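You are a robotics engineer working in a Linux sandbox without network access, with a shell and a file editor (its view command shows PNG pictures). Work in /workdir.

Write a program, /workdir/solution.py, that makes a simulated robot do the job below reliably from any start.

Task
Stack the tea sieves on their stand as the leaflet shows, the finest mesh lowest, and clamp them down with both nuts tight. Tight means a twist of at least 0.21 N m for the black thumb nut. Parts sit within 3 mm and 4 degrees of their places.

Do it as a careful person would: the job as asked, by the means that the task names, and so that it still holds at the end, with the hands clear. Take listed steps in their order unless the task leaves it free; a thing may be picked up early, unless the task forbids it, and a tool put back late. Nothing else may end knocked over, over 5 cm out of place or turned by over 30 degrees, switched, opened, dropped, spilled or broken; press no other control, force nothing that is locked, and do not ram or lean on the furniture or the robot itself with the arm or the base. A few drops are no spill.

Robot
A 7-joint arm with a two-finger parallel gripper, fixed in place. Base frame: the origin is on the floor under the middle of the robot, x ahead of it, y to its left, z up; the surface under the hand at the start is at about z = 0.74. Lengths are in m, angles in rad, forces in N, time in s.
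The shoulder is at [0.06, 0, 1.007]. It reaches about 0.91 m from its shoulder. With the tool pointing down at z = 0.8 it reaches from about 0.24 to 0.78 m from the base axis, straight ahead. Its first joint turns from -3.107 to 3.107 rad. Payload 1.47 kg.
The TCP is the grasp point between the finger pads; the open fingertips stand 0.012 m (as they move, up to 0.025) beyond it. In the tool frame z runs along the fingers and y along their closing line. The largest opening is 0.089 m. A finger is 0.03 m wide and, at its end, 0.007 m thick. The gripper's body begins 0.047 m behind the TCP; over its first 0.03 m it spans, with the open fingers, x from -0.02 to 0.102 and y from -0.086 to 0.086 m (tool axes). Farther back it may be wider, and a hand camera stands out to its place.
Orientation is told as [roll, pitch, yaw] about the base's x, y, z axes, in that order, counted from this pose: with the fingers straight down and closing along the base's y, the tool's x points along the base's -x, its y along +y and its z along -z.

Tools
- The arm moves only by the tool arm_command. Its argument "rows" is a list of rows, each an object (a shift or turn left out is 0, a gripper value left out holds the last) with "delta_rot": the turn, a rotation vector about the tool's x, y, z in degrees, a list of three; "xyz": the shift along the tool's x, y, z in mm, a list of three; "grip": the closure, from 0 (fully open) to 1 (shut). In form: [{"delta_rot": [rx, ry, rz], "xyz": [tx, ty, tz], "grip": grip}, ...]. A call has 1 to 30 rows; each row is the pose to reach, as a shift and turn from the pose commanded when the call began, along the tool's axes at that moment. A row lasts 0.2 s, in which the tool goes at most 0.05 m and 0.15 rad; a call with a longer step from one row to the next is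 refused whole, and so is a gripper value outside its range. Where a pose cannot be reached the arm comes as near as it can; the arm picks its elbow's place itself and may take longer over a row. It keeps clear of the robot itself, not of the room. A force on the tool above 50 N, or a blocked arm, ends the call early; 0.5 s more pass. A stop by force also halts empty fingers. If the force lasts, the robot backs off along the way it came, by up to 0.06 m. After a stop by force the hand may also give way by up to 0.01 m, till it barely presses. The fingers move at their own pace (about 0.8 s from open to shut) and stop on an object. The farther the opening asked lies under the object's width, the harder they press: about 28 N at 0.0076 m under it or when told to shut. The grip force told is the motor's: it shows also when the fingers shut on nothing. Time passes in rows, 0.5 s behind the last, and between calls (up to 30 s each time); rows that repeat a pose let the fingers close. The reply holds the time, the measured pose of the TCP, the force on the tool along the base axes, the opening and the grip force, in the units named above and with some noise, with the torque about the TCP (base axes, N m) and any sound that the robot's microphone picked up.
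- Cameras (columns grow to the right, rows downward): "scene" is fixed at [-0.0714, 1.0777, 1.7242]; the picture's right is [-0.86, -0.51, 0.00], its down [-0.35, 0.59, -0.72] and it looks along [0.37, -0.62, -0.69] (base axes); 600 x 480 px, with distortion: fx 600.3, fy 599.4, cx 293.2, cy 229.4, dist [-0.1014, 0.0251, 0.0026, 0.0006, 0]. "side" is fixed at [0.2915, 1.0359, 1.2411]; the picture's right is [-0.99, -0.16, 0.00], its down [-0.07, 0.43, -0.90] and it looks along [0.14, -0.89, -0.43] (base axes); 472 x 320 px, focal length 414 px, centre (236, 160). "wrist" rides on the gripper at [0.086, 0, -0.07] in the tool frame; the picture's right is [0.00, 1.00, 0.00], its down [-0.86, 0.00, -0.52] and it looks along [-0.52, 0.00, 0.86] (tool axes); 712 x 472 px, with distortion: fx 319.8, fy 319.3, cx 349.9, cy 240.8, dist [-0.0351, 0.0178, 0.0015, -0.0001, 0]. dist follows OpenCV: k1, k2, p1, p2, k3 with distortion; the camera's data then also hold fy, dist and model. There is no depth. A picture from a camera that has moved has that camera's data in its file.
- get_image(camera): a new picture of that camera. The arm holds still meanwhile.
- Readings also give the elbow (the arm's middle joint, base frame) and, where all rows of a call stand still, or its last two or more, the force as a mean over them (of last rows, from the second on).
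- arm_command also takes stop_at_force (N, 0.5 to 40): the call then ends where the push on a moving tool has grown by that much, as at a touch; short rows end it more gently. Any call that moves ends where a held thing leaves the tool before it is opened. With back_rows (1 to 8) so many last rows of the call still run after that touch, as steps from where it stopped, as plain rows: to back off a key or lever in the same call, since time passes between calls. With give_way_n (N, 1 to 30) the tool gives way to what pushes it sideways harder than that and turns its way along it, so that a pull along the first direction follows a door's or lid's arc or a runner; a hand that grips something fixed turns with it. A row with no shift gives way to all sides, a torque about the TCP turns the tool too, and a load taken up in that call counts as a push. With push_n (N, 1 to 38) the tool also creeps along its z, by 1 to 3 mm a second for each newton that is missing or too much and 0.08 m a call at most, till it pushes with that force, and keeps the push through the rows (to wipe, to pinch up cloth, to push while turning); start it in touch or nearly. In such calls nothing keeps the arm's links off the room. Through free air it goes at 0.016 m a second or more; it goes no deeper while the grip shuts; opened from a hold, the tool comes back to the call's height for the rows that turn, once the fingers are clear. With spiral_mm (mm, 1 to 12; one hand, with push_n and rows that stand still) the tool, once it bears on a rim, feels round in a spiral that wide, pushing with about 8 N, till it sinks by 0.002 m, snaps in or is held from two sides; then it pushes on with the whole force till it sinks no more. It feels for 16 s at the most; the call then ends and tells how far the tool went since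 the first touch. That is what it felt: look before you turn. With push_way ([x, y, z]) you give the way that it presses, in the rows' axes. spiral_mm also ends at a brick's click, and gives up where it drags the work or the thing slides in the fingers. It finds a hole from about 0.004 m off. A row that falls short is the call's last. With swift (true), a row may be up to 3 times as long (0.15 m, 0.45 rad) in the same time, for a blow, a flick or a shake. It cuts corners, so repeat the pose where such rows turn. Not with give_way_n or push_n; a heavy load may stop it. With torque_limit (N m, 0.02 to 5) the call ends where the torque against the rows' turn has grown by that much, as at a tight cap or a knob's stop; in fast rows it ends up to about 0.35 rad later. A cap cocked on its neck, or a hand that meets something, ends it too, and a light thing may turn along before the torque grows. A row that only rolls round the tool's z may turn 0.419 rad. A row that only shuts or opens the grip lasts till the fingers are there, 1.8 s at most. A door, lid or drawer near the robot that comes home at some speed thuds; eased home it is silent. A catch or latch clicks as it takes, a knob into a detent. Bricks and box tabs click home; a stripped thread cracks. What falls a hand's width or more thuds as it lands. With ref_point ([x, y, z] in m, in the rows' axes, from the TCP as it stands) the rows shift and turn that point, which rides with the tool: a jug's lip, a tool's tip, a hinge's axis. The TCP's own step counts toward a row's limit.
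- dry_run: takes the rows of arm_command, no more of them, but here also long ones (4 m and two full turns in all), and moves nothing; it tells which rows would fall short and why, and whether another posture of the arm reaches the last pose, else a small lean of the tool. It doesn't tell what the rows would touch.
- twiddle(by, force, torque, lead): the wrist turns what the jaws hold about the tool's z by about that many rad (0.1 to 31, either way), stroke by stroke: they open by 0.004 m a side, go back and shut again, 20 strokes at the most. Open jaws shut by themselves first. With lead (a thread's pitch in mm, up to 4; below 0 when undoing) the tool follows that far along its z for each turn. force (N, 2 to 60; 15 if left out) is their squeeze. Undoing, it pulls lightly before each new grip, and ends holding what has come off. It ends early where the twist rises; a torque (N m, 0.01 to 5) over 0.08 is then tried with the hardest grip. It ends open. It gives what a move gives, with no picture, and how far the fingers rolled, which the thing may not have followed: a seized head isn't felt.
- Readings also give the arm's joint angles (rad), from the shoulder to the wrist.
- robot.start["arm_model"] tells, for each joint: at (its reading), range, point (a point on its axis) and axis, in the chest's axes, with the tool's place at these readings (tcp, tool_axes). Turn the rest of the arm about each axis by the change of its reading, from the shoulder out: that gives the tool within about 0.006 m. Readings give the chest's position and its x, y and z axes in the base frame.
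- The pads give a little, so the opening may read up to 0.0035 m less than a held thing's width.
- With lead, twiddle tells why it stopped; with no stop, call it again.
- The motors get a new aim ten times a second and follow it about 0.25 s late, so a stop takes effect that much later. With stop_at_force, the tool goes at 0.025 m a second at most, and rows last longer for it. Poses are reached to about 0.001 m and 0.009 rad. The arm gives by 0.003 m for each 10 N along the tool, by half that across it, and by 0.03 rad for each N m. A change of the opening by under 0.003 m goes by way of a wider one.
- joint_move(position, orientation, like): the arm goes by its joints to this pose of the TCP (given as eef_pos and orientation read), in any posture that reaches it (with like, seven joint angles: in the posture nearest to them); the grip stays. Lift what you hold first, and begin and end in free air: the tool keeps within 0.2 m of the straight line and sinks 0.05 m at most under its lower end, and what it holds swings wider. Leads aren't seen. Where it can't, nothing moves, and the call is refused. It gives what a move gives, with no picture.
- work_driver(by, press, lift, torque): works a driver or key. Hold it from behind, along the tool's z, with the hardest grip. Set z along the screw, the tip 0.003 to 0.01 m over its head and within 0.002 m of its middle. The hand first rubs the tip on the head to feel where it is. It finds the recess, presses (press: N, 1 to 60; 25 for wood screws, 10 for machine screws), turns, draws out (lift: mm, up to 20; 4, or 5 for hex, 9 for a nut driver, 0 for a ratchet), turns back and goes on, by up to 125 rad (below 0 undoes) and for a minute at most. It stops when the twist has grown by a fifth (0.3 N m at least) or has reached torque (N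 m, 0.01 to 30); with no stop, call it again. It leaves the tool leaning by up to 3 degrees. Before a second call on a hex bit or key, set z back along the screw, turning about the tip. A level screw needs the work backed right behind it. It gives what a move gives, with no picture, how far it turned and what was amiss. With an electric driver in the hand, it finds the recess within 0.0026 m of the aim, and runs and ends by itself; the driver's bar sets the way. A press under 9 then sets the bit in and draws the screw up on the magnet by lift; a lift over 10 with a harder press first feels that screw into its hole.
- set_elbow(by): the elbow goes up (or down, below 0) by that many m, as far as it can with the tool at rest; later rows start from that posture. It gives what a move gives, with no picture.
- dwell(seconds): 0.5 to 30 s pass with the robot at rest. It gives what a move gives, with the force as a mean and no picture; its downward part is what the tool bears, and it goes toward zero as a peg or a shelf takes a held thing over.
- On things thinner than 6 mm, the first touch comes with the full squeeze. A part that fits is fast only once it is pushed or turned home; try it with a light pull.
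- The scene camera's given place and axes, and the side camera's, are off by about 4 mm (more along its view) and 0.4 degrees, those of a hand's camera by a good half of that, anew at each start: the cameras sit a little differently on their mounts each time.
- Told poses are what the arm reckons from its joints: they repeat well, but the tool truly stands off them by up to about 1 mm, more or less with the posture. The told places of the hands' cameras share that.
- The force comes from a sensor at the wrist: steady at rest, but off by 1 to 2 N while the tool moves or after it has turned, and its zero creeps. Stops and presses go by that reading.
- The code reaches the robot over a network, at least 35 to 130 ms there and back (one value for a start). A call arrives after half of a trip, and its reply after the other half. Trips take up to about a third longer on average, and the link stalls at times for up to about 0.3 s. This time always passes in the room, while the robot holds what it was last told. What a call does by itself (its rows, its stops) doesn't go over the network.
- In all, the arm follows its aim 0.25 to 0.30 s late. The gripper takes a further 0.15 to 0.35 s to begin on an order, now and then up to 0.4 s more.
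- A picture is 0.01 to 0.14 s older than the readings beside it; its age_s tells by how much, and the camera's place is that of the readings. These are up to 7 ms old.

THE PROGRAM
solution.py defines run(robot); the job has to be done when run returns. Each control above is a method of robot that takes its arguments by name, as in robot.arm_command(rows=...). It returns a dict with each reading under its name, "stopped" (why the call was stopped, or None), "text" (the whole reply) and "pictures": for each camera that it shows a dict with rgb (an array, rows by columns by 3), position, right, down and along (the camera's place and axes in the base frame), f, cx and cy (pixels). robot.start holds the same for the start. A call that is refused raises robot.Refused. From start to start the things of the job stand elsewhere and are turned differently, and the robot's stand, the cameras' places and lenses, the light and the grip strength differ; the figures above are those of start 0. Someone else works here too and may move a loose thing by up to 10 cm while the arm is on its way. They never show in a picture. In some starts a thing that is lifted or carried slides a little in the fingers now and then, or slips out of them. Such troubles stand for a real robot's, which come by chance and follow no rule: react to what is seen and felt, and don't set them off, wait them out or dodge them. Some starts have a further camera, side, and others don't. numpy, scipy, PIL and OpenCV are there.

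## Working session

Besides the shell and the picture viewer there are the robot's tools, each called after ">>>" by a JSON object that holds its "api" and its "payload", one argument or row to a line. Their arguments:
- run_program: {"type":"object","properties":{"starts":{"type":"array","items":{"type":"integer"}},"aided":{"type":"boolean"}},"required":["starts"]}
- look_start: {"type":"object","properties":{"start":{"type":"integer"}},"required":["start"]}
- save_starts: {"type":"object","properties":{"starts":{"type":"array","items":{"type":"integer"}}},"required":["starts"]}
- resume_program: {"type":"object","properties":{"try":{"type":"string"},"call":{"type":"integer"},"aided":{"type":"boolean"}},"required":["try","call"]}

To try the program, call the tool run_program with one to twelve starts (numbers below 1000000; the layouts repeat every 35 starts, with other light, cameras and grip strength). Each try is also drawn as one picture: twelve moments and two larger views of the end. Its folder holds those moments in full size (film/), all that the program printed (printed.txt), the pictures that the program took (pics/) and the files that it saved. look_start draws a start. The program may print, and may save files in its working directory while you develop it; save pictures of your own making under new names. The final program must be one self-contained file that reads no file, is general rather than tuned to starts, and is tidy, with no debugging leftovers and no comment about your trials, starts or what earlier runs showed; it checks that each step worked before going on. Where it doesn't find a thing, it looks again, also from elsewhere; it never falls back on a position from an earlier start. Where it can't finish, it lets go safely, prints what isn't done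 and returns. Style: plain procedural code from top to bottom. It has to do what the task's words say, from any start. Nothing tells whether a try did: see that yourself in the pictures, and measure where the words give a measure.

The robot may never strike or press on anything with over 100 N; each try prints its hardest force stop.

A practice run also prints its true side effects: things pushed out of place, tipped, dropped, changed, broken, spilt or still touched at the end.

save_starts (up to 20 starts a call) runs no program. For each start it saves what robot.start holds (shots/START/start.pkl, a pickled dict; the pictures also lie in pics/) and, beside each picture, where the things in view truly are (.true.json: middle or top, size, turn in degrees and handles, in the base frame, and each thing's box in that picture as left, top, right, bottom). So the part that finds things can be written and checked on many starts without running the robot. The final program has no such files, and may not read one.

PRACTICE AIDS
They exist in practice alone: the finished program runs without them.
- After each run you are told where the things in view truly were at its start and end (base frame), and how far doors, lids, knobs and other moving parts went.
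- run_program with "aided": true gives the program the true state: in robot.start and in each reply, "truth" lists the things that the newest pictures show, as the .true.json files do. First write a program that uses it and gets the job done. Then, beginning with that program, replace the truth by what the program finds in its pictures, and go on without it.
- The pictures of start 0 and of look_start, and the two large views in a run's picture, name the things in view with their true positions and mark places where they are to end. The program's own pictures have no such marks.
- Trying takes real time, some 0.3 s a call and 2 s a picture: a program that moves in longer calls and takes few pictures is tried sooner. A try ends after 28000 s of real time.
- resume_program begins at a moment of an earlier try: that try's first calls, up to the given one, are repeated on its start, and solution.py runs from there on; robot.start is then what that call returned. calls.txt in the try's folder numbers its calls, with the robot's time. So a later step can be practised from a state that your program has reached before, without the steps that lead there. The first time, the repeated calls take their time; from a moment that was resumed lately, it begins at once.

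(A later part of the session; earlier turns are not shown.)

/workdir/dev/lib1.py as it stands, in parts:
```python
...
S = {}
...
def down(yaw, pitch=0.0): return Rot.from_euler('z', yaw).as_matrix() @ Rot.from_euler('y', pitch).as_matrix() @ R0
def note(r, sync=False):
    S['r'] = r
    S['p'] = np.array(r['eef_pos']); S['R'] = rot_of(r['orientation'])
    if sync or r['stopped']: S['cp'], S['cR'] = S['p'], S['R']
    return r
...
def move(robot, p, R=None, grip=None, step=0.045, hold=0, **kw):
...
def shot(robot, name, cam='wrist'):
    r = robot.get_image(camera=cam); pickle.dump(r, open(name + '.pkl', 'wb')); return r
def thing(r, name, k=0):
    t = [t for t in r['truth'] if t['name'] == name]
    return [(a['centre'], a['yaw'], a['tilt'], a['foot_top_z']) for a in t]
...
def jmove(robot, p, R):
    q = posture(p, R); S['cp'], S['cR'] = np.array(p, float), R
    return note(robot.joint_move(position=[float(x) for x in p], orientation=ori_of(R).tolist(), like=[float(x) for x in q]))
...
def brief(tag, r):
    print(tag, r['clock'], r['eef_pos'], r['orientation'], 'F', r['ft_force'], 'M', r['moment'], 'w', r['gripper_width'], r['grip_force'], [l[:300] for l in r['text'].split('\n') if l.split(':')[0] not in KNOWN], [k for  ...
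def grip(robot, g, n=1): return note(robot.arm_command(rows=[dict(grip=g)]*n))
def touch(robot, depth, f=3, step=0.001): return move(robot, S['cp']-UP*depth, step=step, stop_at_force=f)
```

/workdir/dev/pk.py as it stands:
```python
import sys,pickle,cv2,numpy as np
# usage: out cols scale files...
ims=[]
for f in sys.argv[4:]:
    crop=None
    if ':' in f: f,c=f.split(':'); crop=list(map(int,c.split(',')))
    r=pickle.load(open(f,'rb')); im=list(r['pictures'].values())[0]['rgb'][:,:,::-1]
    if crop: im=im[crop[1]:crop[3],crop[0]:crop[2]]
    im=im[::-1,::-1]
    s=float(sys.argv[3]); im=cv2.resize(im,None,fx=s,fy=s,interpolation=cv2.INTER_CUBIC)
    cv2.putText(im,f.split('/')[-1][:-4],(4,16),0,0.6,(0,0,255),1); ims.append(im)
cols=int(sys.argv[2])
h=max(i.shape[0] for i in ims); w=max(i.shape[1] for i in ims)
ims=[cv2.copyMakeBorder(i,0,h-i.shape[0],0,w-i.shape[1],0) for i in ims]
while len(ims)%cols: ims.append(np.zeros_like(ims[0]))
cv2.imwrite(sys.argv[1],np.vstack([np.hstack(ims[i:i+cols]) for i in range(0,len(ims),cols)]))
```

>>> {"api": "resume_program", "payload": {
  "try": "runs/006_start0",
  "call": 65,
  "aided": true
}}

```text
start 0: the program ran to its end; ended at 128 s after 22 calls; force stops 0; side effects: none; picture: runs/008_start0/film.png
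truly, at the start (base frame, m): sieve stand middle [0.487, 0.111, 0.836], turned -91.0 degrees; sieve pan middle [0.567, -0.23, 0.754], turned 120.0 degrees; black test sieve middle [0.343, 0.286, 0.754], turned 168.0 degrees; yellow test sieve middle [0.324, -0.092, 0.754], turned -99.0 degrees; green test sieve middle [0.494, 0.476, 0.754], turned 14.0 degrees; blue test sieve middle [0.525, -0.07, 0.754], turned -68.0 degrees; red test sieve middle [0.484, 0.315, 0.754], turned 82.0 degrees; sieve lid middle [0.318, 0.425, 0.752], turned -83.0 degrees; clamp bar middle [0.342, 0.099, 0.754], turned 101.0 degrees; black thumb nut middle [0.353, -0.273, 0.75], turned 149.0 degrees; black thumb nut middle [0.438, -0.227, 0.75], turned -12.0 degrees; sieve leaflet middle [0.722, 0.372, 0.873], turned -98.0 degrees
truly, at the end (base frame, m): sieve stand middle [0.487, 0.111, 0.836], turned -91.0 degrees; sieve pan middle [0.486, 0.11, 0.77], turned 125.0 degrees; black test sieve middle [0.485, 0.11, 0.792], turned 174.0 degrees; yellow test sieve middle [0.198, 0.036, 0.06], turned 35.0 degrees; green test sieve middle [0.494, 0.476, 0.754], turned 14.0 degrees; blue test sieve middle [0.525, -0.07, 0.754], turned -68.0 degrees; red test sieve middle [0.484, 0.315, 0.754], turned 82.0 degrees; sieve lid middle [0.318, 0.425, 0.752], turned -83.0 degrees; clamp bar middle [0.342, 0.099, 0.754], turned 101.0 degrees; black thumb nut middle [0.353, -0.273, 0.75], turned 149.0 degrees; black thumb nut middle [0.438, -0.227, 0.75], turned -12.0 degrees
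start 115.2 [0.2729, -0.0903, 0.7779] [-0.002, -0.001, -1.593] F [-0.2, 0.4, -0.2] M [-0.02, -0.04, 0.02] w 0.0048 26.8 ['mean force: [-0.19, 0.04, -0.1]'] ['mean force', 'arm_model']
[-0.387, -0.4, -0.019, 3.082, -0.023, 0.461, -1.934]
up 116.3 [0.2731, -0.0908, 0.7981] [-0.004, -0.001, -1.593] F [-0.4, -0.1, -1.5] M [0.02, 0.0, 0.0] w 0.0048 26.3 [] []
[([0.322, -0.092, 0.774], -99.0, 0, [0.76, 0.788])]
up 117.5 [0.2728, -0.0905, 0.818] [-0.004, -0.001, -1.593] F [-0.2, -0.2, -1.2] M [0.02, 0.02, -0.01] w 0.0048 26.2 [] []
[([0.322, -0.092, 0.794], -99.0, 0, [0.78, 0.808])]
up 118.6 [0.2731, -0.0905, 0.838] [-0.004, -0.001, -1.593] F [-0.6, -0.1, -1.6] M [0.0, -0.04, -0.01] w 0.0048 26.0 [] []
[([0.322, -0.092, 0.814], -99.0, 0, [0.799, 0.828])]
up 119.8 [0.2728, -0.0907, 0.8576] [-0.004, -0.001, -1.593] F [-0.4, -0.2, -1.6] M [0.03, 0.0, -0.01] w 0.0048 26.9 [] []
[([0.322, -0.092, 0.834], -99.0, 0, [0.819, 0.848])]
up 120.9 [0.2736, -0.0905, 0.8776] [-0.005, -0.002, -1.593] F [-0.2, -0.1, -1.1] M [0.01, 0.02, 0.0] w 0.0048 26.8 [] []
[([0.323, -0.092, 0.853], -99.0, 0, [0.839, 0.868])]
up 122.1 [0.2733, -0.0905, 0.8978] [-0.004, -0.002, -1.593] F [-0.2, -0.1, -1.8] M [0.01, 0.02, -0.01] w 0.0048 26.0 [] []
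[([0.322, -0.092, 0.874], -99.0, 0, [0.859, 0.888])]
up 123.2 [0.273, -0.0906, 0.918] [-0.004, -0.002, -1.593] F [-0.3, -0.2, -1.3] M [0.02, 0.0, -0.01] w 0.0048 26.1 [] []
[([0.322, -0.092, 0.894], -99.0, 0, [0.88, 0.908])]
up 124.4 [0.2729, -0.0903, 0.9381] [-0.002, -0.002, -1.594] F [-0.1, 0.2, -0.1] M [-0.02, -0.02, -0.01] w 0.0016 2.1 ['heard: thud'] ['heard']
[([0.187, -0.073, 0.677], -78.0, 54, [0.614, 0.739])]
up 125.4 [0.2735, -0.0907, 0.9405] [0.0, -0.002, -1.594] F [-0.2, 0.0, 0.8] M [0.0, -0.04, -0.01] w 0.0 23.1 ['heard: thud', 'stopped in row 2: the held thing left the tool; the commanded pose is now the measured one'] ['heard', 'stopped in row 2']
[([0.198, 0.036, 0.06], 35.0, 0, [0.046, 0.074])]
up 126.6 [0.2726, -0.0904, 0.9599] [-0.002, -0.002, -1.594] F [0.1, 0.1, -0.2] M [-0.02, 0.02, -0.01] w 0.0 22.3 [] []
[([0.198, 0.036, 0.06], 35.0, 0, [0.046, 0.074])]
up 127.8 [0.2725, -0.0905, 0.9796] [-0.002, -0.002, -1.594] F [-0.4, -0.2, -0.3] M [0.02, -0.06, -0.01] w 0.0 22.6 [] []
[([0.198, 0.036, 0.06], 35.0, 0, [0.046, 0.074])]
```

```bash
cd /workdir; cat > dev/e5.py <<'EOF'
def run(robot):
    note(robot.start, True); brief('start', robot.start)
    r = move(robot, S['cp']+UP*0.045, step=0.02); brief('up', r)
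    for k in range(10):
        r = move(robot, S['cp']+[0.008,0.02,0], step=0.02); brief('go', r)
        r = shot(robot, f'b{k}'); print(thing(r, 'yellow test sieve'))
        if r['stopped'] or S['r']['gripper_width'] < 0.002: break
    robot.dwell(seconds=1)
    r = shot(robot, 'c', 'scene'); print(thing(r, 'yellow test sieve'))
EOF
cat dev/lib1.py dev/e5.py > solution.py
```

```text
(no output)
```

>>> {"api": "resume_program", "payload": {
  "try": "runs/006_start0",
  "call": 65,
  "aided": true
}}

```text
start 0: the program ran to its end; ended at 130 s after 23 calls; force stops 0; side effects: sieves yellow is still touched; picture: runs/009_start0/film.png
truly, at the start (base frame, m): sieve stand middle [0.487, 0.111, 0.836], turned -91.0 degrees; sieve pan middle [0.567, -0.23, 0.754], turned 120.0 degrees; black test sieve middle [0.343, 0.286, 0.754], turned 168.0 degrees; yellow test sieve middle [0.324, -0.092, 0.754], turned -99.0 degrees; green test sieve middle [0.494, 0.476, 0.754], turned 14.0 degrees; blue test sieve middle [0.525, -0.07, 0.754], turned -68.0 degrees; red test sieve middle [0.484, 0.315, 0.754], turned 82.0 degrees; sieve lid middle [0.318, 0.425, 0.752], turned -83.0 degrees; clamp bar middle [0.342, 0.099, 0.754], turned 101.0 degrees; black thumb nut middle [0.353, -0.273, 0.75], turned 149.0 degrees; black thumb nut middle [0.438, -0.227, 0.75], turned -12.0 degrees; sieve leaflet middle [0.722, 0.372, 0.873], turned -98.0 degrees
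truly, at the end (base frame, m): sieve stand middle [0.502, 0.113, 0.836], turned -92.0 degrees; sieve pan middle [0.502, 0.113, 0.77], turned 117.0 degrees; black test sieve middle [0.503, 0.113, 0.793], turned 154.0 degrees; yellow test sieve middle [0.401, 0.108, 0.797], turned -99.0 degrees; green test sieve middle [0.494, 0.476, 0.754], turned 14.0 degrees; blue test sieve middle [0.525, -0.07, 0.754], turned -68.0 degrees; red test sieve middle [0.484, 0.315, 0.754], turned 82.0 degrees; sieve lid middle [0.318, 0.425, 0.752], turned -83.0 degrees; clamp bar middle [0.342, 0.099, 0.754], turned 101.0 degrees; black thumb nut middle [0.353, -0.273, 0.75], turned 149.0 degrees; black thumb nut middle [0.438, -0.227, 0.75], turned -12.0 degrees; sieve leaflet middle [0.722, 0.372, 0.873], turned -98.0 degrees
start 115.2 [0.2729, -0.0903, 0.7779] [-0.002, -0.001, -1.593] F [-0.2, 0.4, -0.2] M [-0.02, -0.04, 0.02] w 0.0048 26.8 ['mean force: [-0.19, 0.04, -0.1]'] ['mean force', 'arm_model']
up 116.5 [0.2727, -0.0908, 0.8229] [-0.005, -0.002, -1.594] F [-0.2, 0.0, -1.1] M [0.0, 0.02, -0.01] w 0.0048 26.5 [] []
go 117.5 [0.2815, -0.0706, 0.8226] [0.0, 0.0, -1.593] F [-0.2, -0.2, -1.2] M [0.03, 0.03, -0.01] w 0.0044 26.2 [] []
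[([0.331, -0.072, 0.799], -99.0, 0, [0.785, 0.813])]
go 118.7 [0.2895, -0.0509, 0.8231] [0.0, 0.0, -1.593] F [-0.3, -0.4, -1.3] M [0.05, 0.01, -0.01] w 0.0048 26.0 [] []
[([0.338, -0.052, 0.799], -99.0, 0, [0.785, 0.813])]
go 119.8 [0.2972, -0.0306, 0.8231] [0.0, 0.0, -1.593] F [-0.4, -0.4, -1.3] M [0.06, -0.02, 0.0] w 0.0048 26.9 [] []
[([0.347, -0.032, 0.799], -99.0, 0, [0.785, 0.813])]
go 121.0 [0.3054, -0.0104, 0.8232] [0.0, 0.0, -1.593] F [-0.5, -0.1, -1.5] M [0.0, -0.02, -0.01] w 0.0048 26.5 [] []
[([0.355, -0.012, 0.799], -99.0, 0, [0.785, 0.813])]
go 122.1 [0.3134, 0.0095, 0.823] [0.0, 0.0, -1.593] F [-0.4, -0.5, -1.6] M [0.06, 0.01, -0.01] w 0.0048 26.6 [] []
[([0.362, 0.008, 0.799], -99.0, 0, [0.785, 0.813])]
go 123.3 [0.3222, 0.0295, 0.8226] [0.0, 0.0, -1.593] F [-0.1, -0.3, -1.1] M [0.04, 0.03, -0.01] w 0.0048 26.5 [] []
[([0.371, 0.029, 0.799], -99.0, 0, [0.785, 0.813])]
go 124.4 [0.3305, 0.0494, 0.8232] [0.001, 0.0, -1.593] F [-0.5, -0.2, -1.1] M [0.02, -0.02, 0.0] w 0.0048 26.8 [] []
[([0.379, 0.048, 0.799], -99.0, 0, [0.785, 0.813])]
go 125.5 [0.3381, 0.0696, 0.8232] [0.0, 0.0, -1.593] F [-0.6, -0.1, -1.2] M [0.01, -0.03, -0.01] w 0.0048 26.1 [] []
[([0.387, 0.069, 0.799], -99.0, 0, [0.785, 0.813])]
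go 126.7 [0.3418, 0.0873, 0.8211] [-0.011, -0.005, -1.606] F [-8.7, -4.4, 0.2] M [-0.13, 0.12, -0.3] w 0.0048 26.6 [] []
[([0.39, 0.085, 0.798], -100.0, 0, [0.783, 0.812])]
go 127.8 [0.3489, 0.109, 0.8203] [-0.003, -0.004, -1.592] F [-23.0, 2.6, 15.6] M [0.06, 2.46, 0.16] w 0.0048 26.5 [] []
[([0.4, 0.109, 0.798], -99.0, 1, [0.783, 0.813])]
[([0.402, 0.109, 0.798], -99.0, 1, [0.784, 0.813])]
```

```bash
cd /workdir; cat > dev/e6.py <<'EOF'
def run(robot):
    note(robot.start, True)
    T = robot.start['truth']
    def g(n): return np.array([t for t in T if t['name']==n][0]['centre'])
    st = np.array([0.4868, 0.1106, 0]); R = down(np.radians(-91.4))
    grip(robot, 0.75)
    top = 0.762
    for name in ['sieve pan','black test sieve','yellow test sieve','green test sieve','blue test sieve','red test sieve', 'sieve lid']:
        tag = name.replace(' ','')[:8]; lid = 'lid' in name
        off = 0 if lid else 0.0505; zg = 0.7755 if lid else 0.774
        c = g(name); P = np.array([c[0],c[1],zg]) - R[:,1]*off
        if lid: grip(robot, 0.55)
        jmove(robot, P+UP*0.23, R)
        move(robot, P+UP*0.10, hold=1); shot(robot, tag+'_h')
        move(robot, P+UP*0.035, hold=1); shot(robot, tag+'_0')
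        brief('down', move(robot, P, step=0.02)); brief('grip', grip(robot, 1))
        move(robot, P+UP*0.04, step=0.02)
        Q = st - R[:,1]*off
        E = Q - R[:,1]*0.14
        move(robot, [E[0], P[1], P[2]+0.04], step=0.03); move(robot, E+UP*(P[2]+0.04), step=0.03)
        zp = top - 0.006 + zg - 0.74
        brief('rise', move(robot, E+UP*(zp+0.014), step=0.02, hold=1)); r = shot(robot, tag+'_1'); print(name, thing(r,name))
        brief('over', move(robot, Q+UP*(zp+0.014), step=0.02, hold=1)); r = shot(robot, tag+'_2'); print(name, thing(r,name))
        brief('t', touch(robot, 0.022, 5))
        brief('open', grip(robot, 0.55 if lid else 0.8))
        move(robot, S['cp']+UP*0.04, hold=1); r = shot(robot, tag+'_4'); print(thing(r,name), thing(r,'sieve stand'))
        move(robot, Q+UP*1.0, grip=0.55 if lid else 0.75, hold=1); shot(robot, tag+'_5')
        top += 0.022
    c = g('clamp bar'); R = down(np.radians(101-180))
    P = np.array([c[0], c[1], 0.777])
    jmove(robot, P+UP*0.23, R); move(robot, P+UP*0.1, hold=1); shot(robot, 'bar_h')
    move(robot, P+UP*0.035, hold=1); shot(robot, 'bar_0')
    brief('down', move(robot, P, step=0.02)); brief('grip', grip(robot, 1)); shot(robot, 'bar_g')
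    brief('up', move(robot, P+UP*0.2, step=0.03)); R = down(np.radians(-91.44))
    move(robot, st+UP*(P[2]+0.2), R, step=0.03, hold=1); r = shot(robot, 'bar_1'); print(thing(r,'clamp bar'))
    move(robot, st+UP*(P[2]+0.178), R, step=0.01, hold=1); r = shot(robot, 'bar_2'); print(thing(r,'clamp bar'))
    brief('t', touch(robot, 0.03, 5)); r = shot(robot, 'bar_3'); print(thing(r,'clamp bar'))
EOF
cat dev/lib1.py dev/e6.py > solution.py
cat > dev/pp.sh <<'EOF'
#!/bin/bash
cat $1/printed.txt | sed "s/array//g; s/the force on the tool changed by as much as was asked; the commanded pose now lies on the row.s line, as far along as the tool got/F/; s/\['mean force'\]//; s/ \[\]//g" | cut -c1-${2:-300}
EOF
chmod +x dev/pp.sh
```

```text
(no output)
```

>>> {"api": "run_program", "payload": {
  "starts": [0],
  "aided": true
}}

```text
start 0: the program ran to its end; ended at 200 s after 157 calls; force stops 0; side effects: sieves bar is still touched; picture: runs/010_start0/film.png
truly, at the start (base frame, m): sieve stand middle [0.487, 0.111, 0.836], turned -91.0 degrees; sieve pan middle [0.567, -0.23, 0.754], turned 120.0 degrees; black test sieve middle [0.343, 0.286, 0.754], turned 168.0 degrees; yellow test sieve middle [0.324, -0.092, 0.754], turned -99.0 degrees; green test sieve middle [0.494, 0.476, 0.754], turned 14.0 degrees; blue test sieve middle [0.525, -0.07, 0.754], turned -68.0 degrees; red test sieve middle [0.484, 0.315, 0.754], turned 82.0 degrees; sieve lid middle [0.318, 0.425, 0.752], turned -83.0 degrees; clamp bar middle [0.342, 0.099, 0.754], turned 101.0 degrees; black thumb nut middle [0.353, -0.273, 0.75], turned 149.0 degrees; black thumb nut middle [0.438, -0.227, 0.75], turned -12.0 degrees; sieve leaflet middle [0.722, 0.372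, 0.873], turned -98.0 degrees
truly, at the end (base frame, m): sieve stand middle [0.487, 0.111, 0.836], turned -91.0 degrees; sieve pan middle [0.486, 0.111, 0.77], turned 121.0 degrees; black test sieve middle [0.486, 0.111, 0.792], turned 169.0 degrees; yellow test sieve middle [0.486, 0.111, 0.814], turned -99.0 degrees; green test sieve middle [0.489, 0.477, 0.754], turned 15.0 degrees; blue test sieve middle [0.483, 0.111, 0.838], turned -68.0 degrees; red test sieve middle [0.487, 0.111, 0.86], turned 82.0 degrees; sieve lid middle [0.489, 0.112, 0.882], turned -79.0 degrees; clamp bar middle [0.487, 0.111, 0.901], turned 89.0 degrees; black thumb nut middle [0.353, -0.273, 0.75], turned 149.0 degrees; black thumb nut middle [0.438, -0.227, 0.75], turned -12.0 degrees; sieve leaflet middle [0.722, 0.372, 0.873], turned -98.0 degrees; travel set leaflet middle [0.841, -0.105, 0.873], turned 90.0 degrees
] w 0.0048 26.7 ['mean force: [0.06, 0.25, 0.14]'] ['mean force']
rise 140.9 [0.2957, 0.1149, 0.9142] [-0.002, 0.0, -1.595] F [0.2, 0.5, -0.9] M [-0.07, 0.09, -0.01] w 0.0048 26.8 [] []
red test sieve [([0.345, 0.114, 0.894], 82.0, 0, [0.88, 0.909])]
over 143.3 [0.4372, 0.1114, 0.9141] [-0.002, 0.0, -1.595] F [-0.2, 0.4, -1.2] M [-0.05, 0.03, -0.01] w 0.0048 26.2 [] []
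red test sieve [([0.486, 0.11, 0.894], 82.0, 0, [0.88, 0.908])]
t 148.5 [0.4362, 0.1117, 0.8916] [-0.002, 0.0, -1.595] F [-0.2, 0.0, -0.9] M [0.0, 0.02, 0.0] w 0.0048 26.3 [] []
open 149.7 [0.4366, 0.1119, 0.8921] [-0.002, 0.0, -1.595] F [0.0, -0.2, -0.1] M [0.03, 0.01, 0.0] w 0.018 0.1 ['mean force: [0.02, 0.08, -0.38]'] ['mean force']
[([0.487, 0.111, 0.86], 82.0, 8, [0.837, 0.883])] [([0.487, 0.111, 0.836], -91.0, 0, [0.74, 0.933])]
down 160.6 [0.3178, 0.4246, 0.775] [0.0, -0.002, -1.597] F [-0.3, -0.3, -0.1] M [0.04, -0.05, 0.0] w 0.04 0.1 [] []
grip 162.1 [0.3177, 0.4246, 0.7749] [0.0, -0.002, -1.597] F [-0.4, 0.2, 0.3] M [-0.02, -0.05, 0.0] w 0.0196 28.2 ['mean force: [-0.16, -0.22, 0.18]'] ['mean force']
rise 169.1 [0.3471, 0.1142, 0.9378] [0.0, -0.002, -1.595] F [0.1, -0.2, -1.0] M [0.03, 0.01, 0.01] w 0.0196 27.9 [] []
sieve lid [([0.347, 0.115, 0.914], -79.0, 0, [0.902, 0.926])]
over 171.5 [0.487, 0.1104, 0.937] [0.0, -0.002, -1.597] F [-0.2, -0.1, -0.8] M [0.01, -0.03, 0.0] w 0.0196 27.7 [] []
sieve lid [([0.487, 0.111, 0.913], -79.0, 0, [0.901, 0.926])]
t 176.6 [0.4869, 0.1108, 0.9151] [0.0, -0.002, -1.597] F [0.7, 0.2, -0.7] M [-0.01, 0.04, 0.0] w 0.0196 28.1 [] []
open 178.1 [0.4869, 0.1108, 0.9151] [0.0, -0.002, -1.597] F [0.2, 0.2, 0.0] M [-0.03, 0.03, 0.0] w 0.0396 0.0 ['mean force: [0.37, 0.14, -0.27]'] ['mean force']
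[([0.489, 0.112, 0.882], -79.0, 10, [0.859, 0.906])] [([0.487, 0.111, 0.836], -91.0, 0, [0.74, 0.933])]
down 185.8 [0.3424, 0.0988, 0.7774] [-0.002, 0.0, -1.38] F [0.3, -0.1, 0.1] M [0.01, 0.06, 0.01] w 0.0396 0.1 [] []
grip 187.3 [0.3424, 0.0988, 0.7775] [0.0, 0.0, -1.38] F [0.1, 0.2, 0.1] M [0.0, 0.04, 0.02] w 0.022 27.9 ['mean force: [0.17, -0.08, -0.02]'] ['mean force']
up 189.4 [0.3418, 0.0992, 0.9768] [-0.002, 0.002, -1.382] F [-0.1, 0.1, -1.1] M [-0.02, -0.02, 0.0] w 0.022 28.3 [] []
[([0.487, 0.111, 0.953], 89.0, 0, [0.939, 0.967])]
[([0.487, 0.111, 0.931], 89.0, 0, [0.917, 0.945])]
t 199.6 [0.4869, 0.1102, 0.9244] [-0.003, -0.002, -1.595] F [-0.2, -0.2, -1.0] M [0.04, -0.03, -0.01] w 0.022 27.9 [] []
[([0.487, 0.111, 0.901], 89.0, 0, [0.887, 0.915])]
```

```bash
cd /workdir; dev/pp.sh runs/010_start0 | grep -v '^down\|^grip\|^open\|^rise\|^over' | head -32; tail -3 runs/010_start0/calls.txt
```

```text
sieve pan [([0.345, 0.115, 0.784], 121.0, 0, [0.77, 0.798])]
sieve pan [([0.486, 0.11, 0.784], 121.0, 0, [0.77, 0.798])]
t 24.8 [0.4368, 0.1113, 0.7898] [0.0, 0.0, -1.592] F [-0.3, -0.1, 0.6] M [0.06, 0.01, 0.01] w 0.0048 26.5 ["stopped in row 18: F"] ['stopped in row 18']
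[([0.486, 0.111, 0.77], 121.0, 0, [0.756, 0.784])] [([0.487, 0.111, 0.836], -91.0, 0, [0.74, 0.933])]
black test sieve [([0.345, 0.115, 0.806], 169.0, 0, [0.792, 0.82])]
black test sieve [([0.486, 0.11, 0.805], 169.0, 0, [0.791, 0.82])]
t 47.8 [0.4367, 0.1116, 0.812] [0.0, -0.002, -1.599] F [0.2, 0.3, 0.1] M [-0.05, 0.02, 0.01] w 0.0044 25.7 ["stopped in row 18: F"] ['stopped in row 18']
[([0.486, 0.111, 0.792], 169.0, 0, [0.778, 0.806])] [([0.487, 0.111, 0.836], -91.0, 0, [0.74, 0.933])]
yellow test sieve [([0.345, 0.114, 0.828], -99.0, 0, [0.814, 0.842])]
yellow test sieve [([0.485, 0.111, 0.828], -99.0, 0, [0.813, 0.842])]
t 71.2 [0.437, 0.1117, 0.8343] [0.0, 0.002, -1.597] F [-0.2, 0.0, 0.7] M [-0.08, 0.03, 0.0] w 0.0044 26.3 ["stopped in row 18: F"] ['stopped in row 18']
[([0.486, 0.11, 0.814], -99.0, 0, [0.8, 0.828])] [([0.487, 0.111, 0.836], -91.0, 0, [0.74, 0.933])]
green test sieve [([0.489, 0.477, 0.754], 15.0, 0, [0.74, 0.768])]
green test sieve [([0.489, 0.477, 0.754], 15.0, 0, [0.74, 0.768])]
t 96.8 [0.4368, 0.1112, 0.852] [0.001, 0.0, -1.595] F [0.0, 0.3, 0.4] M [-0.05, 0.0, -0.01] w 0.0 22.9 ["stopped in row 22: F"] ['stopped in row 22']
[([0.489, 0.477, 0.754], 15.0, 0, [0.74, 0.768])] [([0.487, 0.111, 0.836], -91.0, 0, [0.74, 0.933])]
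blue test sieve [([0.345, 0.114, 0.872], -67.0, 0, [0.858, 0.886])]
blue test sieve [([0.485, 0.111, 0.872], -67.0, 0, [0.857, 0.886])]
t 121.9 [0.437, 0.1118, 0.8703] [0.0, -0.002, -1.595] F [0.1, 0.4, -0.8] M [-0.06, 0.06, 0.0] w 0.0048 26.4
[([0.483, 0.111, 0.838], -68.0, 8, [0.815, 0.862])] [([0.487, 0.111, 0.836], -91.0, 0, [0.74, 0.933])]
red test sieve [([0.345, 0.114, 0.894], 82.0, 0, [0.88, 0.909])]
red test sieve [([0.486, 0.11, 0.894], 82.0, 0, [0.88, 0.908])]
t 148.5 [0.4362, 0.1117, 0.8916] [-0.002, 0.0, -1.595] F [-0.2, 0.0, -0.9] M [0.0, 0.02, 0.0] w 0.0048 26.3
[([0.487, 0.111, 0.86], 82.0, 8, [0.837, 0.883])] [([0.487, 0.111, 0.836], -91.0, 0, [0.74, 0.933])]
sieve lid [([0.347, 0.115, 0.914], -79.0, 0, [0.902, 0.926])]
sieve lid [([0.487, 0.111, 0.913], -79.0, 0, [0.901, 0.926])]
t 176.6 [0.4869, 0.1108, 0.9151] [0.0, -0.002, -1.597] F [0.7, 0.2, -0.7] M [-0.01, 0.04, 0.0] w 0.0196 28.1
[([0.489, 0.112, 0.882], -79.0, 10, [0.859, 0.906])] [([0.487, 0.111, 0.836], -91.0, 0, [0.74, 0.933])]
up 189.4 [0.3418, 0.0992, 0.9768] [-0.002, 0.002, -1.382] F [-0.1, 0.1, -1.1] M [-0.02, -0.02, 0.0] w 0.022 28.3
[([0.487, 0.111, 0.953], 89.0, 0, [0.939, 0.967])]
[([0.487, 0.111, 0.931], 89.0, 0, [0.917, 0.945])]
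t 199.6 [0.4869, 0.1102, 0.9244] [-0.003, -0.002, -1.595] F [-0.2, -0.2, -1.0] M [0.04, -0.03, -0.01] w 0.022 27.9
155 192.9 s get_image
156 199.6 s arm_command
157 199.7 s get_image
```

```bash
cd /workdir; P=runs/010_start0; dev/pp.sh $P | sed -n 28,33p; sed -n 55,68p $P/calls.txt | tr '\n' ';'; python3 dev/pk.py view/a.png 3 0.9 $P/yellowte_1.pkl $P/yellowte_2.pkl $P/yellowte_5.pkl $P/sievelid_1.pkl $P/bar_0.pkl $P/bar_2.pkl
```

```text
down 81.2 [0.4438, 0.4772, 0.7741] [-0.004, -0.002, -1.595] F [0.2, -0.2, 0.4] M [0.04, 0.03, 0.0] w 0.022 0.1
grip 82.4 [0.4437, 0.477, 0.774] [-0.002, -0.002, -1.595] F [0.1, -0.1, 0.3] M [0.03, -0.02, 0.01] w 0.0048 26.9 ['mean force: [0.03, -0.11, 0.15]'] 
rise 89.1 [0.2963, 0.1153, 0.8704] [0.001, 0.0, -1.595] F [0.2, -0.2, -0.1] M [0.04, 0.03, 0.0] w 0.0 22.5
green test sieve [([0.489, 0.477, 0.754], 15.0, 0, [0.74, 0.768])]
over 91.5 [0.4367, 0.1106, 0.8703] [0.0, 0.0, -1.595] F [0.2, -0.2, 0.1] M [0.04, 0.03, 0.01] w 0.0 22.3
green test sieve [([0.489, 0.477, 0.754], 15.0, 0, [0.74, 0.768])]
55 67.0 s get_image;56 71.2 s arm_command;57 72.4 s arm_command;58 73.5 s arm_command;59 73.6 s get_image;60 75.0 s arm_command;61 75.2 s get_image;62 77.1 s joint_move;63 78.7 s arm_command;64 78.8 s get_image;65 80.0 s arm_command;66 80.1 s get_image;67 81.2 s arm_command;68 82.4 s arm_command;
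```

View /workdir/view/a.png

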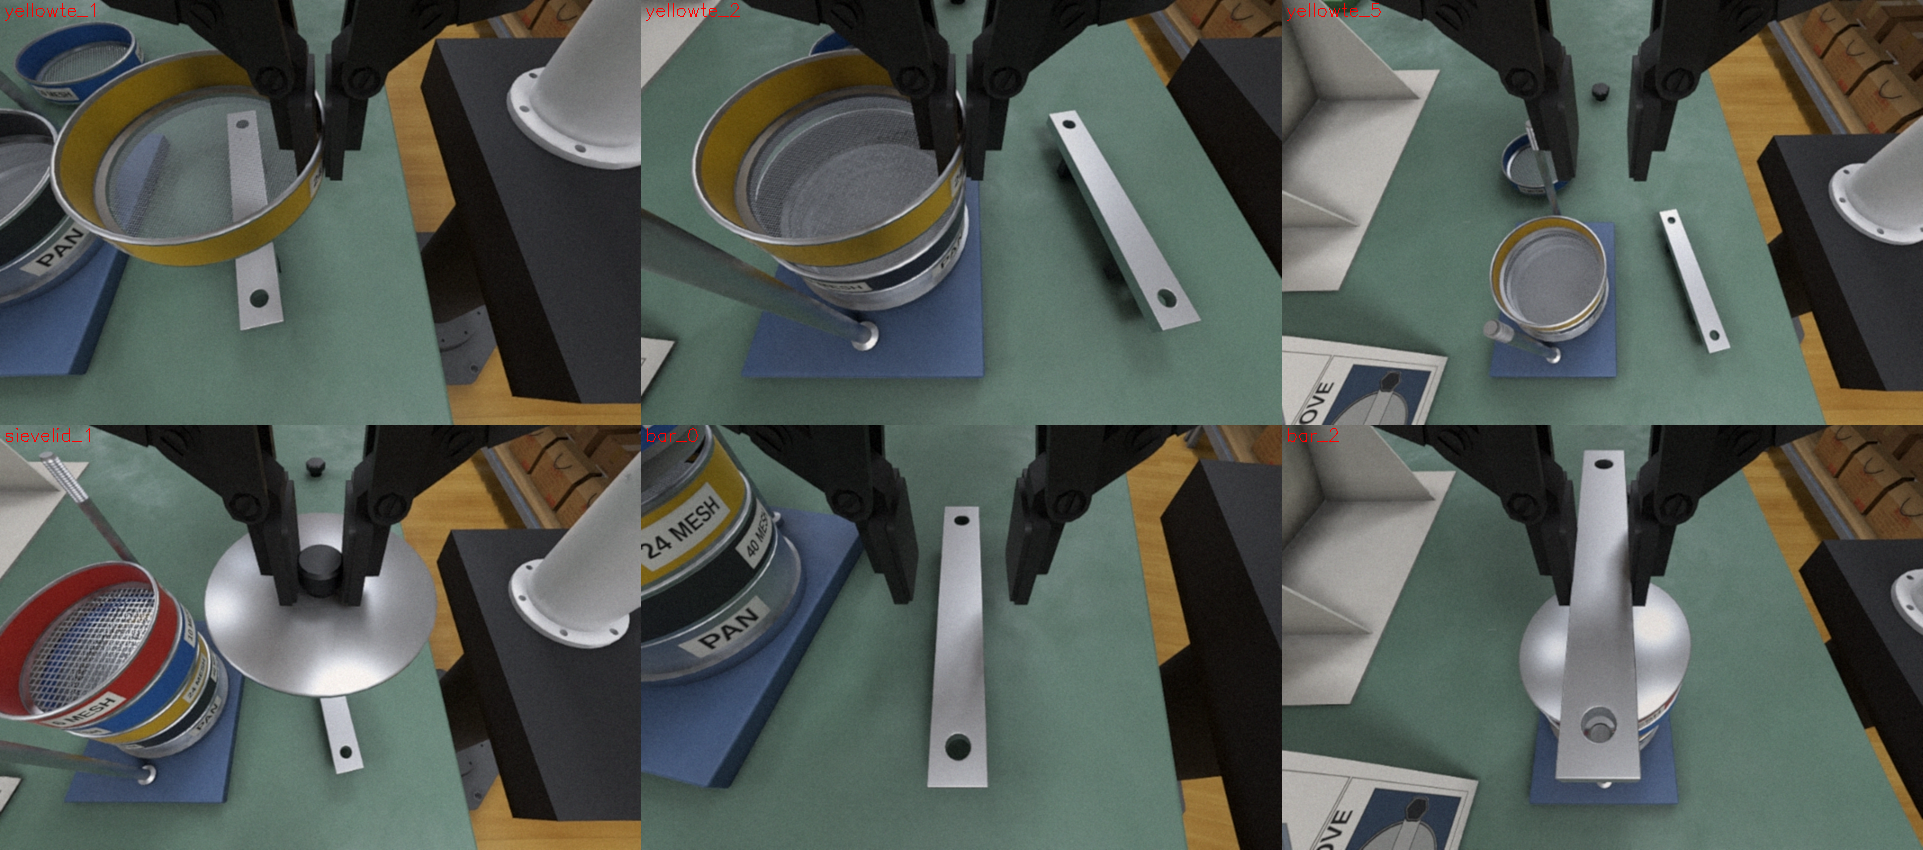

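```bash
cd /workdir; cat > dev/e7.py <<'EOF'
def run(robot):
    note(robot.start, True)
    pos = {'green test sieve': [0.494,0.476], 'blue test sieve':[0.525,-0.07], 'red test sieve':[0.484,0.315], 'sieve lid':[0.318,0.425]}
    st = np.array([0.4868, 0.1106, 0]); R = down(np.radians(-91.4))
    top = 0.762+0.066
    for name in pos:
        tag = name.replace(' ','')[:8]; lid = 'lid' in name
        off = 0 if lid else 0.0505; zg = 0.7755 if lid else 0.774
        c = pos[name]
        jmove(robot, np.array([c[0],c[1],1.0]) - R[:,1]*off, R)
        while True:
            grip(robot, 0.55 if lid else 0.75)
            c = thing(shot(robot,'x'), name)[0][0]; P = np.array([c[0],c[1],zg]) - R[:,1]*off
            move(robot, P+UP*0.035, hold=1)
            move(robot, P, step=0.02); grip(robot, 1)
            brief('lift', move(robot, P+UP*0.04, step=0.02))
            if S['r']['gripper_width'] > 0.003 and not S['r']['stopped']: break
            move(robot, P+UP*0.1)
        Q = st - R[:,1]*off
        E = Q - R[:,1]*0.14
        move(robot, [E[0], P[1], P[2]+0.04], step=0.03); move(robot, E+UP*(P[2]+0.04), step=0.03)
        zp = top - 0.006 + zg - 0.74
        brief('rise', move(robot, E+UP*(zp+0.014), step=0.02, hold=1)); r = shot(robot, tag+'_1'); print(name, thing(r,name))
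        brief('over', move(robot, Q+UP*(zp+0.014), step=0.02, hold=1)); r = shot(robot, tag+'_2'); print(name, thing(r,name))
        brief('t', touch(robot, 0.022, 5))
        brief('open', grip(robot, 0.55 if lid else 0.8))
        move(robot, S['cp']+UP*0.04, hold=1); r = shot(robot, tag+'_4'); print(thing(r,name), thing(r,'sieve stand'))
        move(robot, Q+UP*1.0, grip=0.55 if lid else 0.75, hold=1); shot(robot, tag+'_5')
        top += 0.022
    c = [0.342, 0.099]; R = down(np.radians(101-180))
    P = np.array([c[0], c[1], 0.777])
    jmove(robot, P+UP*0.23, R); move(robot, P+UP*0.035, hold=1)
    brief('down', move(robot, P, step=0.02)); brief('grip', grip(robot, 1))
    brief('up', move(robot, P+UP*0.2, step=0.03)); R = down(np.radians(-91.44))
    move(robot, st+UP*(P[2]+0.2), R, step=0.03, hold=1); r = shot(robot, 'bar_1'); print(thing(r,'clamp bar'))
    move(robot, st+UP*(P[2]+0.178), R, step=0.01, hold=1); r = shot(robot, 'bar_2'); print(thing(r,'clamp bar'))
    brief('t', touch(robot, 0.03, 5)); r = shot(robot, 'bar_3'); print(thing(r,'clamp bar'))
    grip(robot, 0.5); move(robot, S['cp']+UP*0.06, hold=1); r = shot(robot, 'bar_4'); print(thing(r,'clamp bar'))
    c = [0.438, -0.227]; R = down(np.radians(-12-60))
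    P = np.array([c[0], c[1], 0.772])
    jmove(robot, P+UP*0.23, R); move(robot, P+UP*0.1, hold=1); shot(robot, 'nut_h'); move(robot, P+UP*0.035, hold=1); shot(robot, 'nut_0')
    brief('down', move(robot, P, step=0.02)); brief('grip', grip(robot, 1)); shot(robot, 'nut_g')
    brief('up', move(robot, P+UP*0.21, step=0.03)); R = down(np.radians(-91.44))
    Q = st + R[:,0]*0.066
    move(robot, Q+UP*(P[2]+0.21), R, step=0.03, hold=1); r = shot(robot, 'nut_1'); print(thing(r,'black thumb nut'))
    move(robot, Q+UP*(P[2]+0.199), R, step=0.03, hold=1); r = shot(robot, 'nut_2'); print(thing(r,'black thumb nut'))
    brief('t', touch(robot, 0.02, 5)); r = shot(robot, 'nut_3'); print(thing(r,'black thumb nut'))
EOF
cat dev/lib1.py dev/e7.py > solution.py
```

```text
(no output)
```

>>> {"api": "resume_program", "payload": {
  "try": "runs/010_start0",
  "call": 61,
  "aided": true
}}

```text
start 0: the program ran to its end; ended at 222 s after 112 calls; force stops 1, the hardest at 50 N; side effects: sieves nut1 is still touched; picture: runs/011_start0/film.png
truly, at the start (base frame, m): sieve stand middle [0.487, 0.111, 0.836], turned -91.0 degrees; sieve pan middle [0.567, -0.23, 0.754], turned 120.0 degrees; black test sieve middle [0.343, 0.286, 0.754], turned 168.0 degrees; yellow test sieve middle [0.324, -0.092, 0.754], turned -99.0 degrees; green test sieve middle [0.494, 0.476, 0.754], turned 14.0 degrees; blue test sieve middle [0.525, -0.07, 0.754], turned -68.0 degrees; red test sieve middle [0.484, 0.315, 0.754], turned 82.0 degrees; sieve lid middle [0.318, 0.425, 0.752], turned -83.0 degrees; clamp bar middle [0.342, 0.099, 0.754], turned 101.0 degrees; black thumb nut middle [0.353, -0.273, 0.75], turned 149.0 degrees; black thumb nut middle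 [0.438, -0.227, 0.75], turned -12.0 degrees; sieve leaflet middle [0.722, 0.372, 0.873], turned -98.0 degrees
truly, at the end (base frame, m): sieve stand middle [0.487, 0.111, 0.836], turned -91.0 degrees; sieve pan middle [0.486, 0.111, 0.77], turned 121.0 degrees; black test sieve middle [0.486, 0.111, 0.792], turned 169.0 degrees; yellow test sieve middle [0.486, 0.11, 0.814], turned -99.0 degrees; green test sieve middle [0.487, 0.11, 0.836], turned 12.0 degrees; blue test sieve middle [0.486, 0.111, 0.858], turned -67.0 degrees; red test sieve middle [0.486, 0.111, 0.88], turned 80.0 degrees; sieve lid middle [0.347, 0.336, 0.752], turned -80.0 degrees; clamp bar middle [0.299, 0.143, 0.754], turned 103.0 degrees; black thumb nut middle [0.353, -0.273, 0.75], turned 149.0 degrees; black thumb nut middle [0.488, 0.177, 0.943], turned -31.0 degrees; sieve leaflet middle [0.722, 0.372, 0.873], turned -98.0 degrees
95] F [0.2, -0.2, 0.0] M [0.03, 0.04, 0.0] w 0.04 0.0 ['mean force: [0.33, -0.19, 0.06]'] ['mean force']
[([0.347, 0.336, 0.752], -80.0, 0, [0.74, 0.764])] [([0.487, 0.111, 0.836], -91.0, 0, [0.74, 0.933])]
down 187.0 [0.3425, 0.0991, 0.7921] [0.0, 0.0, -1.382] F [-0.2, -0.9, 2.3] M [0.02, 0.1, 0.03] w 0.04 0.4 ['stops so far: 1, the hardest at 50 N', 'stopped in row 2: the force on the tool passed its limit at 50 N (the readings are from after the stop); the commanded pose is now the measured one'] ['stops so far', 'stopped in row 2']
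grip 188.4 [0.3422, 0.099, 0.7918] [-0.002, 0.0, -1.382] F [0.2, -0.4, 0.0] M [0.05, 0.03, 0.0] w 0.0 22.2 ['mean force: [0.07, -0.34, 0.3]', 'stops so far: 1, the hardest at 50 N'] ['mean force', 'stops so far']
up 190.5 [0.3417, 0.0989, 0.9769] [0.002, 0.0, -1.382] F [0.1, 0.0, 0.0] M [0.0, 0.02, -0.01] w 0.0 21.7 ['stops so far: 1, the hardest at 50 N'] ['stops so far']
[([0.299, 0.143, 0.754], 103.0, 0, [0.74, 0.768])]
[([0.299, 0.143, 0.754], 103.0, 0, [0.74, 0.768])]
t 200.7 [0.4865, 0.1116, 0.9234] [-0.003, 0.002, -1.595] F [-0.3, 0.3, 0.1] M [-0.04, -0.04, 0.0] w 0.0 22.1 ['stops so far: 1, the hardest at 50 N'] ['stops so far']
[([0.299, 0.143, 0.754], 103.0, 0, [0.74, 0.768])]
[([0.299, 0.143, 0.754], 103.0, 0, [0.74, 0.768])]
down 210.1 [0.4383, -0.227, 0.7721] [-0.002, 0.004, -1.253] F [-0.3, 0.0, -0.2] M [0.0, -0.05, 0.0] w 0.0448 0.1 ['stops so far: 1, the hardest at 50 N'] ['stops so far']
grip 212.1 [0.4382, -0.2268, 0.7721] [-0.002, 0.004, -1.253] F [-0.2, 0.2, -0.2] M [-0.02, -0.03, 0.0] w 0.0268 27.8 ['mean force: [-0.43, 0.02, 0.01]', 'stops so far: 1, the hardest at 50 N'] ['mean force', 'stops so far']
up 214.2 [0.4377, -0.2268, 0.9824] [-0.002, 0.004, -1.253] F [-0.3, -0.1, -0.4] M [0.03, -0.04, 0.0] w 0.0268 27.4 ['stops so far: 1, the hardest at 50 N'] ['stops so far']
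[([0.353, -0.273, 0.75], 149.0, 0, [0.74, 0.761]), ([0.489, 0.177, 0.96], -31.0, 0, [0.95, 0.971])]
[([0.353, -0.273, 0.75], 149.0, 0, [0.74, 0.761]), ([0.489, 0.177, 0.949], -31.0, 0, [0.939, 0.96])]
t 221.4 [0.488, 0.177, 0.9635] [-0.002, 0.002, -1.595] F [0.5, 0.8, -3.2] M [0.05, -0.02, 0.01] w 0.0268 27.3 ['stops so far: 1, the hardest at 50 N', "stopped in row 8: the force on the tool changed by as much as was asked; the commanded pose now lies on the row's line, as far along as the tool got"] ['stops so far', 'stopped in row 8']
[([0.353, -0.273, 0.75], 149.0, 0, [0.74, 0.761]), ([0.488, 0.177, 0.943], -31.0, 0, [0.932, 0.953])]
```

```bash
cd /workdir; P=runs/011_start0; dev/pp.sh $P | grep -v '^down\|^open\|^rise\|^over' | head -26; tail -3 $P/calls.txt;  C=230,100,480,400; python3 dev/pk.py view/a.png 4 1.9 $P/bar_1.pkl:230,60,480,400 $P/nut_0.pkl:$C $P/nut_1.pkl:$C $P/nut_3.pkl:$C
```

```text
lift 84.8 [0.4436, 0.4777, 0.8142] [0.0, 0.0, -1.593] F [-0.2, -0.1, -0.3] M [0.02, -0.02, 0.0] w 0.0 11.0
lift 91.8 [0.4347, 0.4771, 0.809] [-0.003, 0.0, -1.595] F [0.1, -0.4, -1.0] M [0.06, 0.06, 0.0] w 0.0048 26.7
green test sieve [([0.345, 0.113, 0.853], 12.0, 0, [0.838, 0.867])]
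green test sieve [([0.485, 0.109, 0.851], 12.0, 0, [0.837, 0.865])]
t 105.0 [0.4357, 0.1107, 0.8531] [0.002, 0.0, -1.595] F [-0.3, -0.3, 0.8] M [0.08, 0.03, 0.01] w 0.0048 26.9 ["stopped in row 19: F"] ['stopped in row 19']
[([0.487, 0.11, 0.836], 12.0, 0, [0.822, 0.85])] [([0.487, 0.111, 0.836], -91.0, 0, [0.74, 0.933])]
lift 116.8 [0.4741, -0.0688, 0.8142] [-0.004, -0.002, -1.593] F [-0.3, -0.1, -1.0] M [0.02, 0.02, 0.0] w 0.0048 26.3
blue test sieve [([0.346, 0.114, 0.872], -67.0, 0, [0.858, 0.886])]
blue test sieve [([0.486, 0.111, 0.872], -67.0, 0, [0.858, 0.886])]
t 129.1 [0.4368, 0.1118, 0.8779] [0.0, -0.002, -1.594] F [0.3, 0.0, 0.1] M [-0.01, 0.01, 0.01] w 0.0048 26.9 ["stopped in row 18: F"] ['stopped in row 18']
[([0.486, 0.111, 0.858], -67.0, 0, [0.844, 0.872])] [([0.487, 0.111, 0.836], -91.0, 0, [0.74, 0.933])]
lift 140.4 [0.4333, 0.3161, 0.8137] [-0.002, -0.002, -1.597] F [0.3, 0.1, -0.8] M [-0.02, 0.1, 0.0] w 0.0048 26.4
red test sieve [([0.345, 0.114, 0.887], 80.0, 0, [0.872, 0.901])]
red test sieve [([0.486, 0.11, 0.886], 80.0, 0, [0.872, 0.901])]
t 151.2 [0.4367, 0.1117, 0.9069] [0.002, -0.003, -1.597] F [0.2, 0.2, 0.2] M [-0.07, 0.03, 0.01] w 0.0044 26.6 ["stopped in row 11: F"] ['stopped in row 11']
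[([0.486, 0.111, 0.88], 80.0, 0, [0.866, 0.894])] [([0.487, 0.111, 0.836], -91.0, 0, [0.74, 0.933])]
lift 165.1 [0.3177, 0.4249, 0.8152] [0.0, -0.002, -1.595] F [0.2, 0.1, -1.0] M [-0.03, 0.03, 0.0] w 0.0196 27.9
sieve lid [([0.347, 0.336, 0.752], -80.0, 0, [0.74, 0.764])]
sieve lid [([0.347, 0.336, 0.752], -80.0, 0, [0.74, 0.764])]
t 178.7 [0.4869, 0.1146, 0.9155] [0.002, 0.0, -1.595] F [0.2, -0.3, 0.0] M [0.04, 0.04, 0.0] w 0.0 23.1
[([0.347, 0.336, 0.752], -80.0, 0, [0.74, 0.764])] [([0.487, 0.111, 0.836], -91.0, 0, [0.74, 0.933])]
grip 188.4 [0.3422, 0.099, 0.7918] [-0.002, 0.0, -1.382] F [0.2, -0.4, 0.0] M [0.05, 0.03, 0.0] w 0.0 22.2 ['mean force: [0.07, -0.34, 0.3]', 'stops so far: 1, the hardest at 50 N'] ['mean force', 'stops so far']
up 190.5 [0.3417, 0.0989, 0.9769] [0.002, 0.0, -1.382] F [0.1, 0.0, 0.0] M [0.0, 0.02, -0.01] w 0.0 21.7 ['stops so far: 1, the hardest at 50 N'] ['stops so far']
[([0.299, 0.143, 0.754], 103.0, 0, [0.74, 0.768])]
[([0.299, 0.143, 0.754], 103.0, 0, [0.74, 0.768])]
t 200.7 [0.4865, 0.1116, 0.9234] [-0.003, 0.002, -1.595] F [-0.3, 0.3, 0.1] M [-0.04, -0.04, 0.0] w 0.0 22.1 ['stops so far: 1, the hardest at 50 N'] ['stops so far']
171 219.1 s get_image
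172 221.4 s arm_command
173 221.5 s get_image
```

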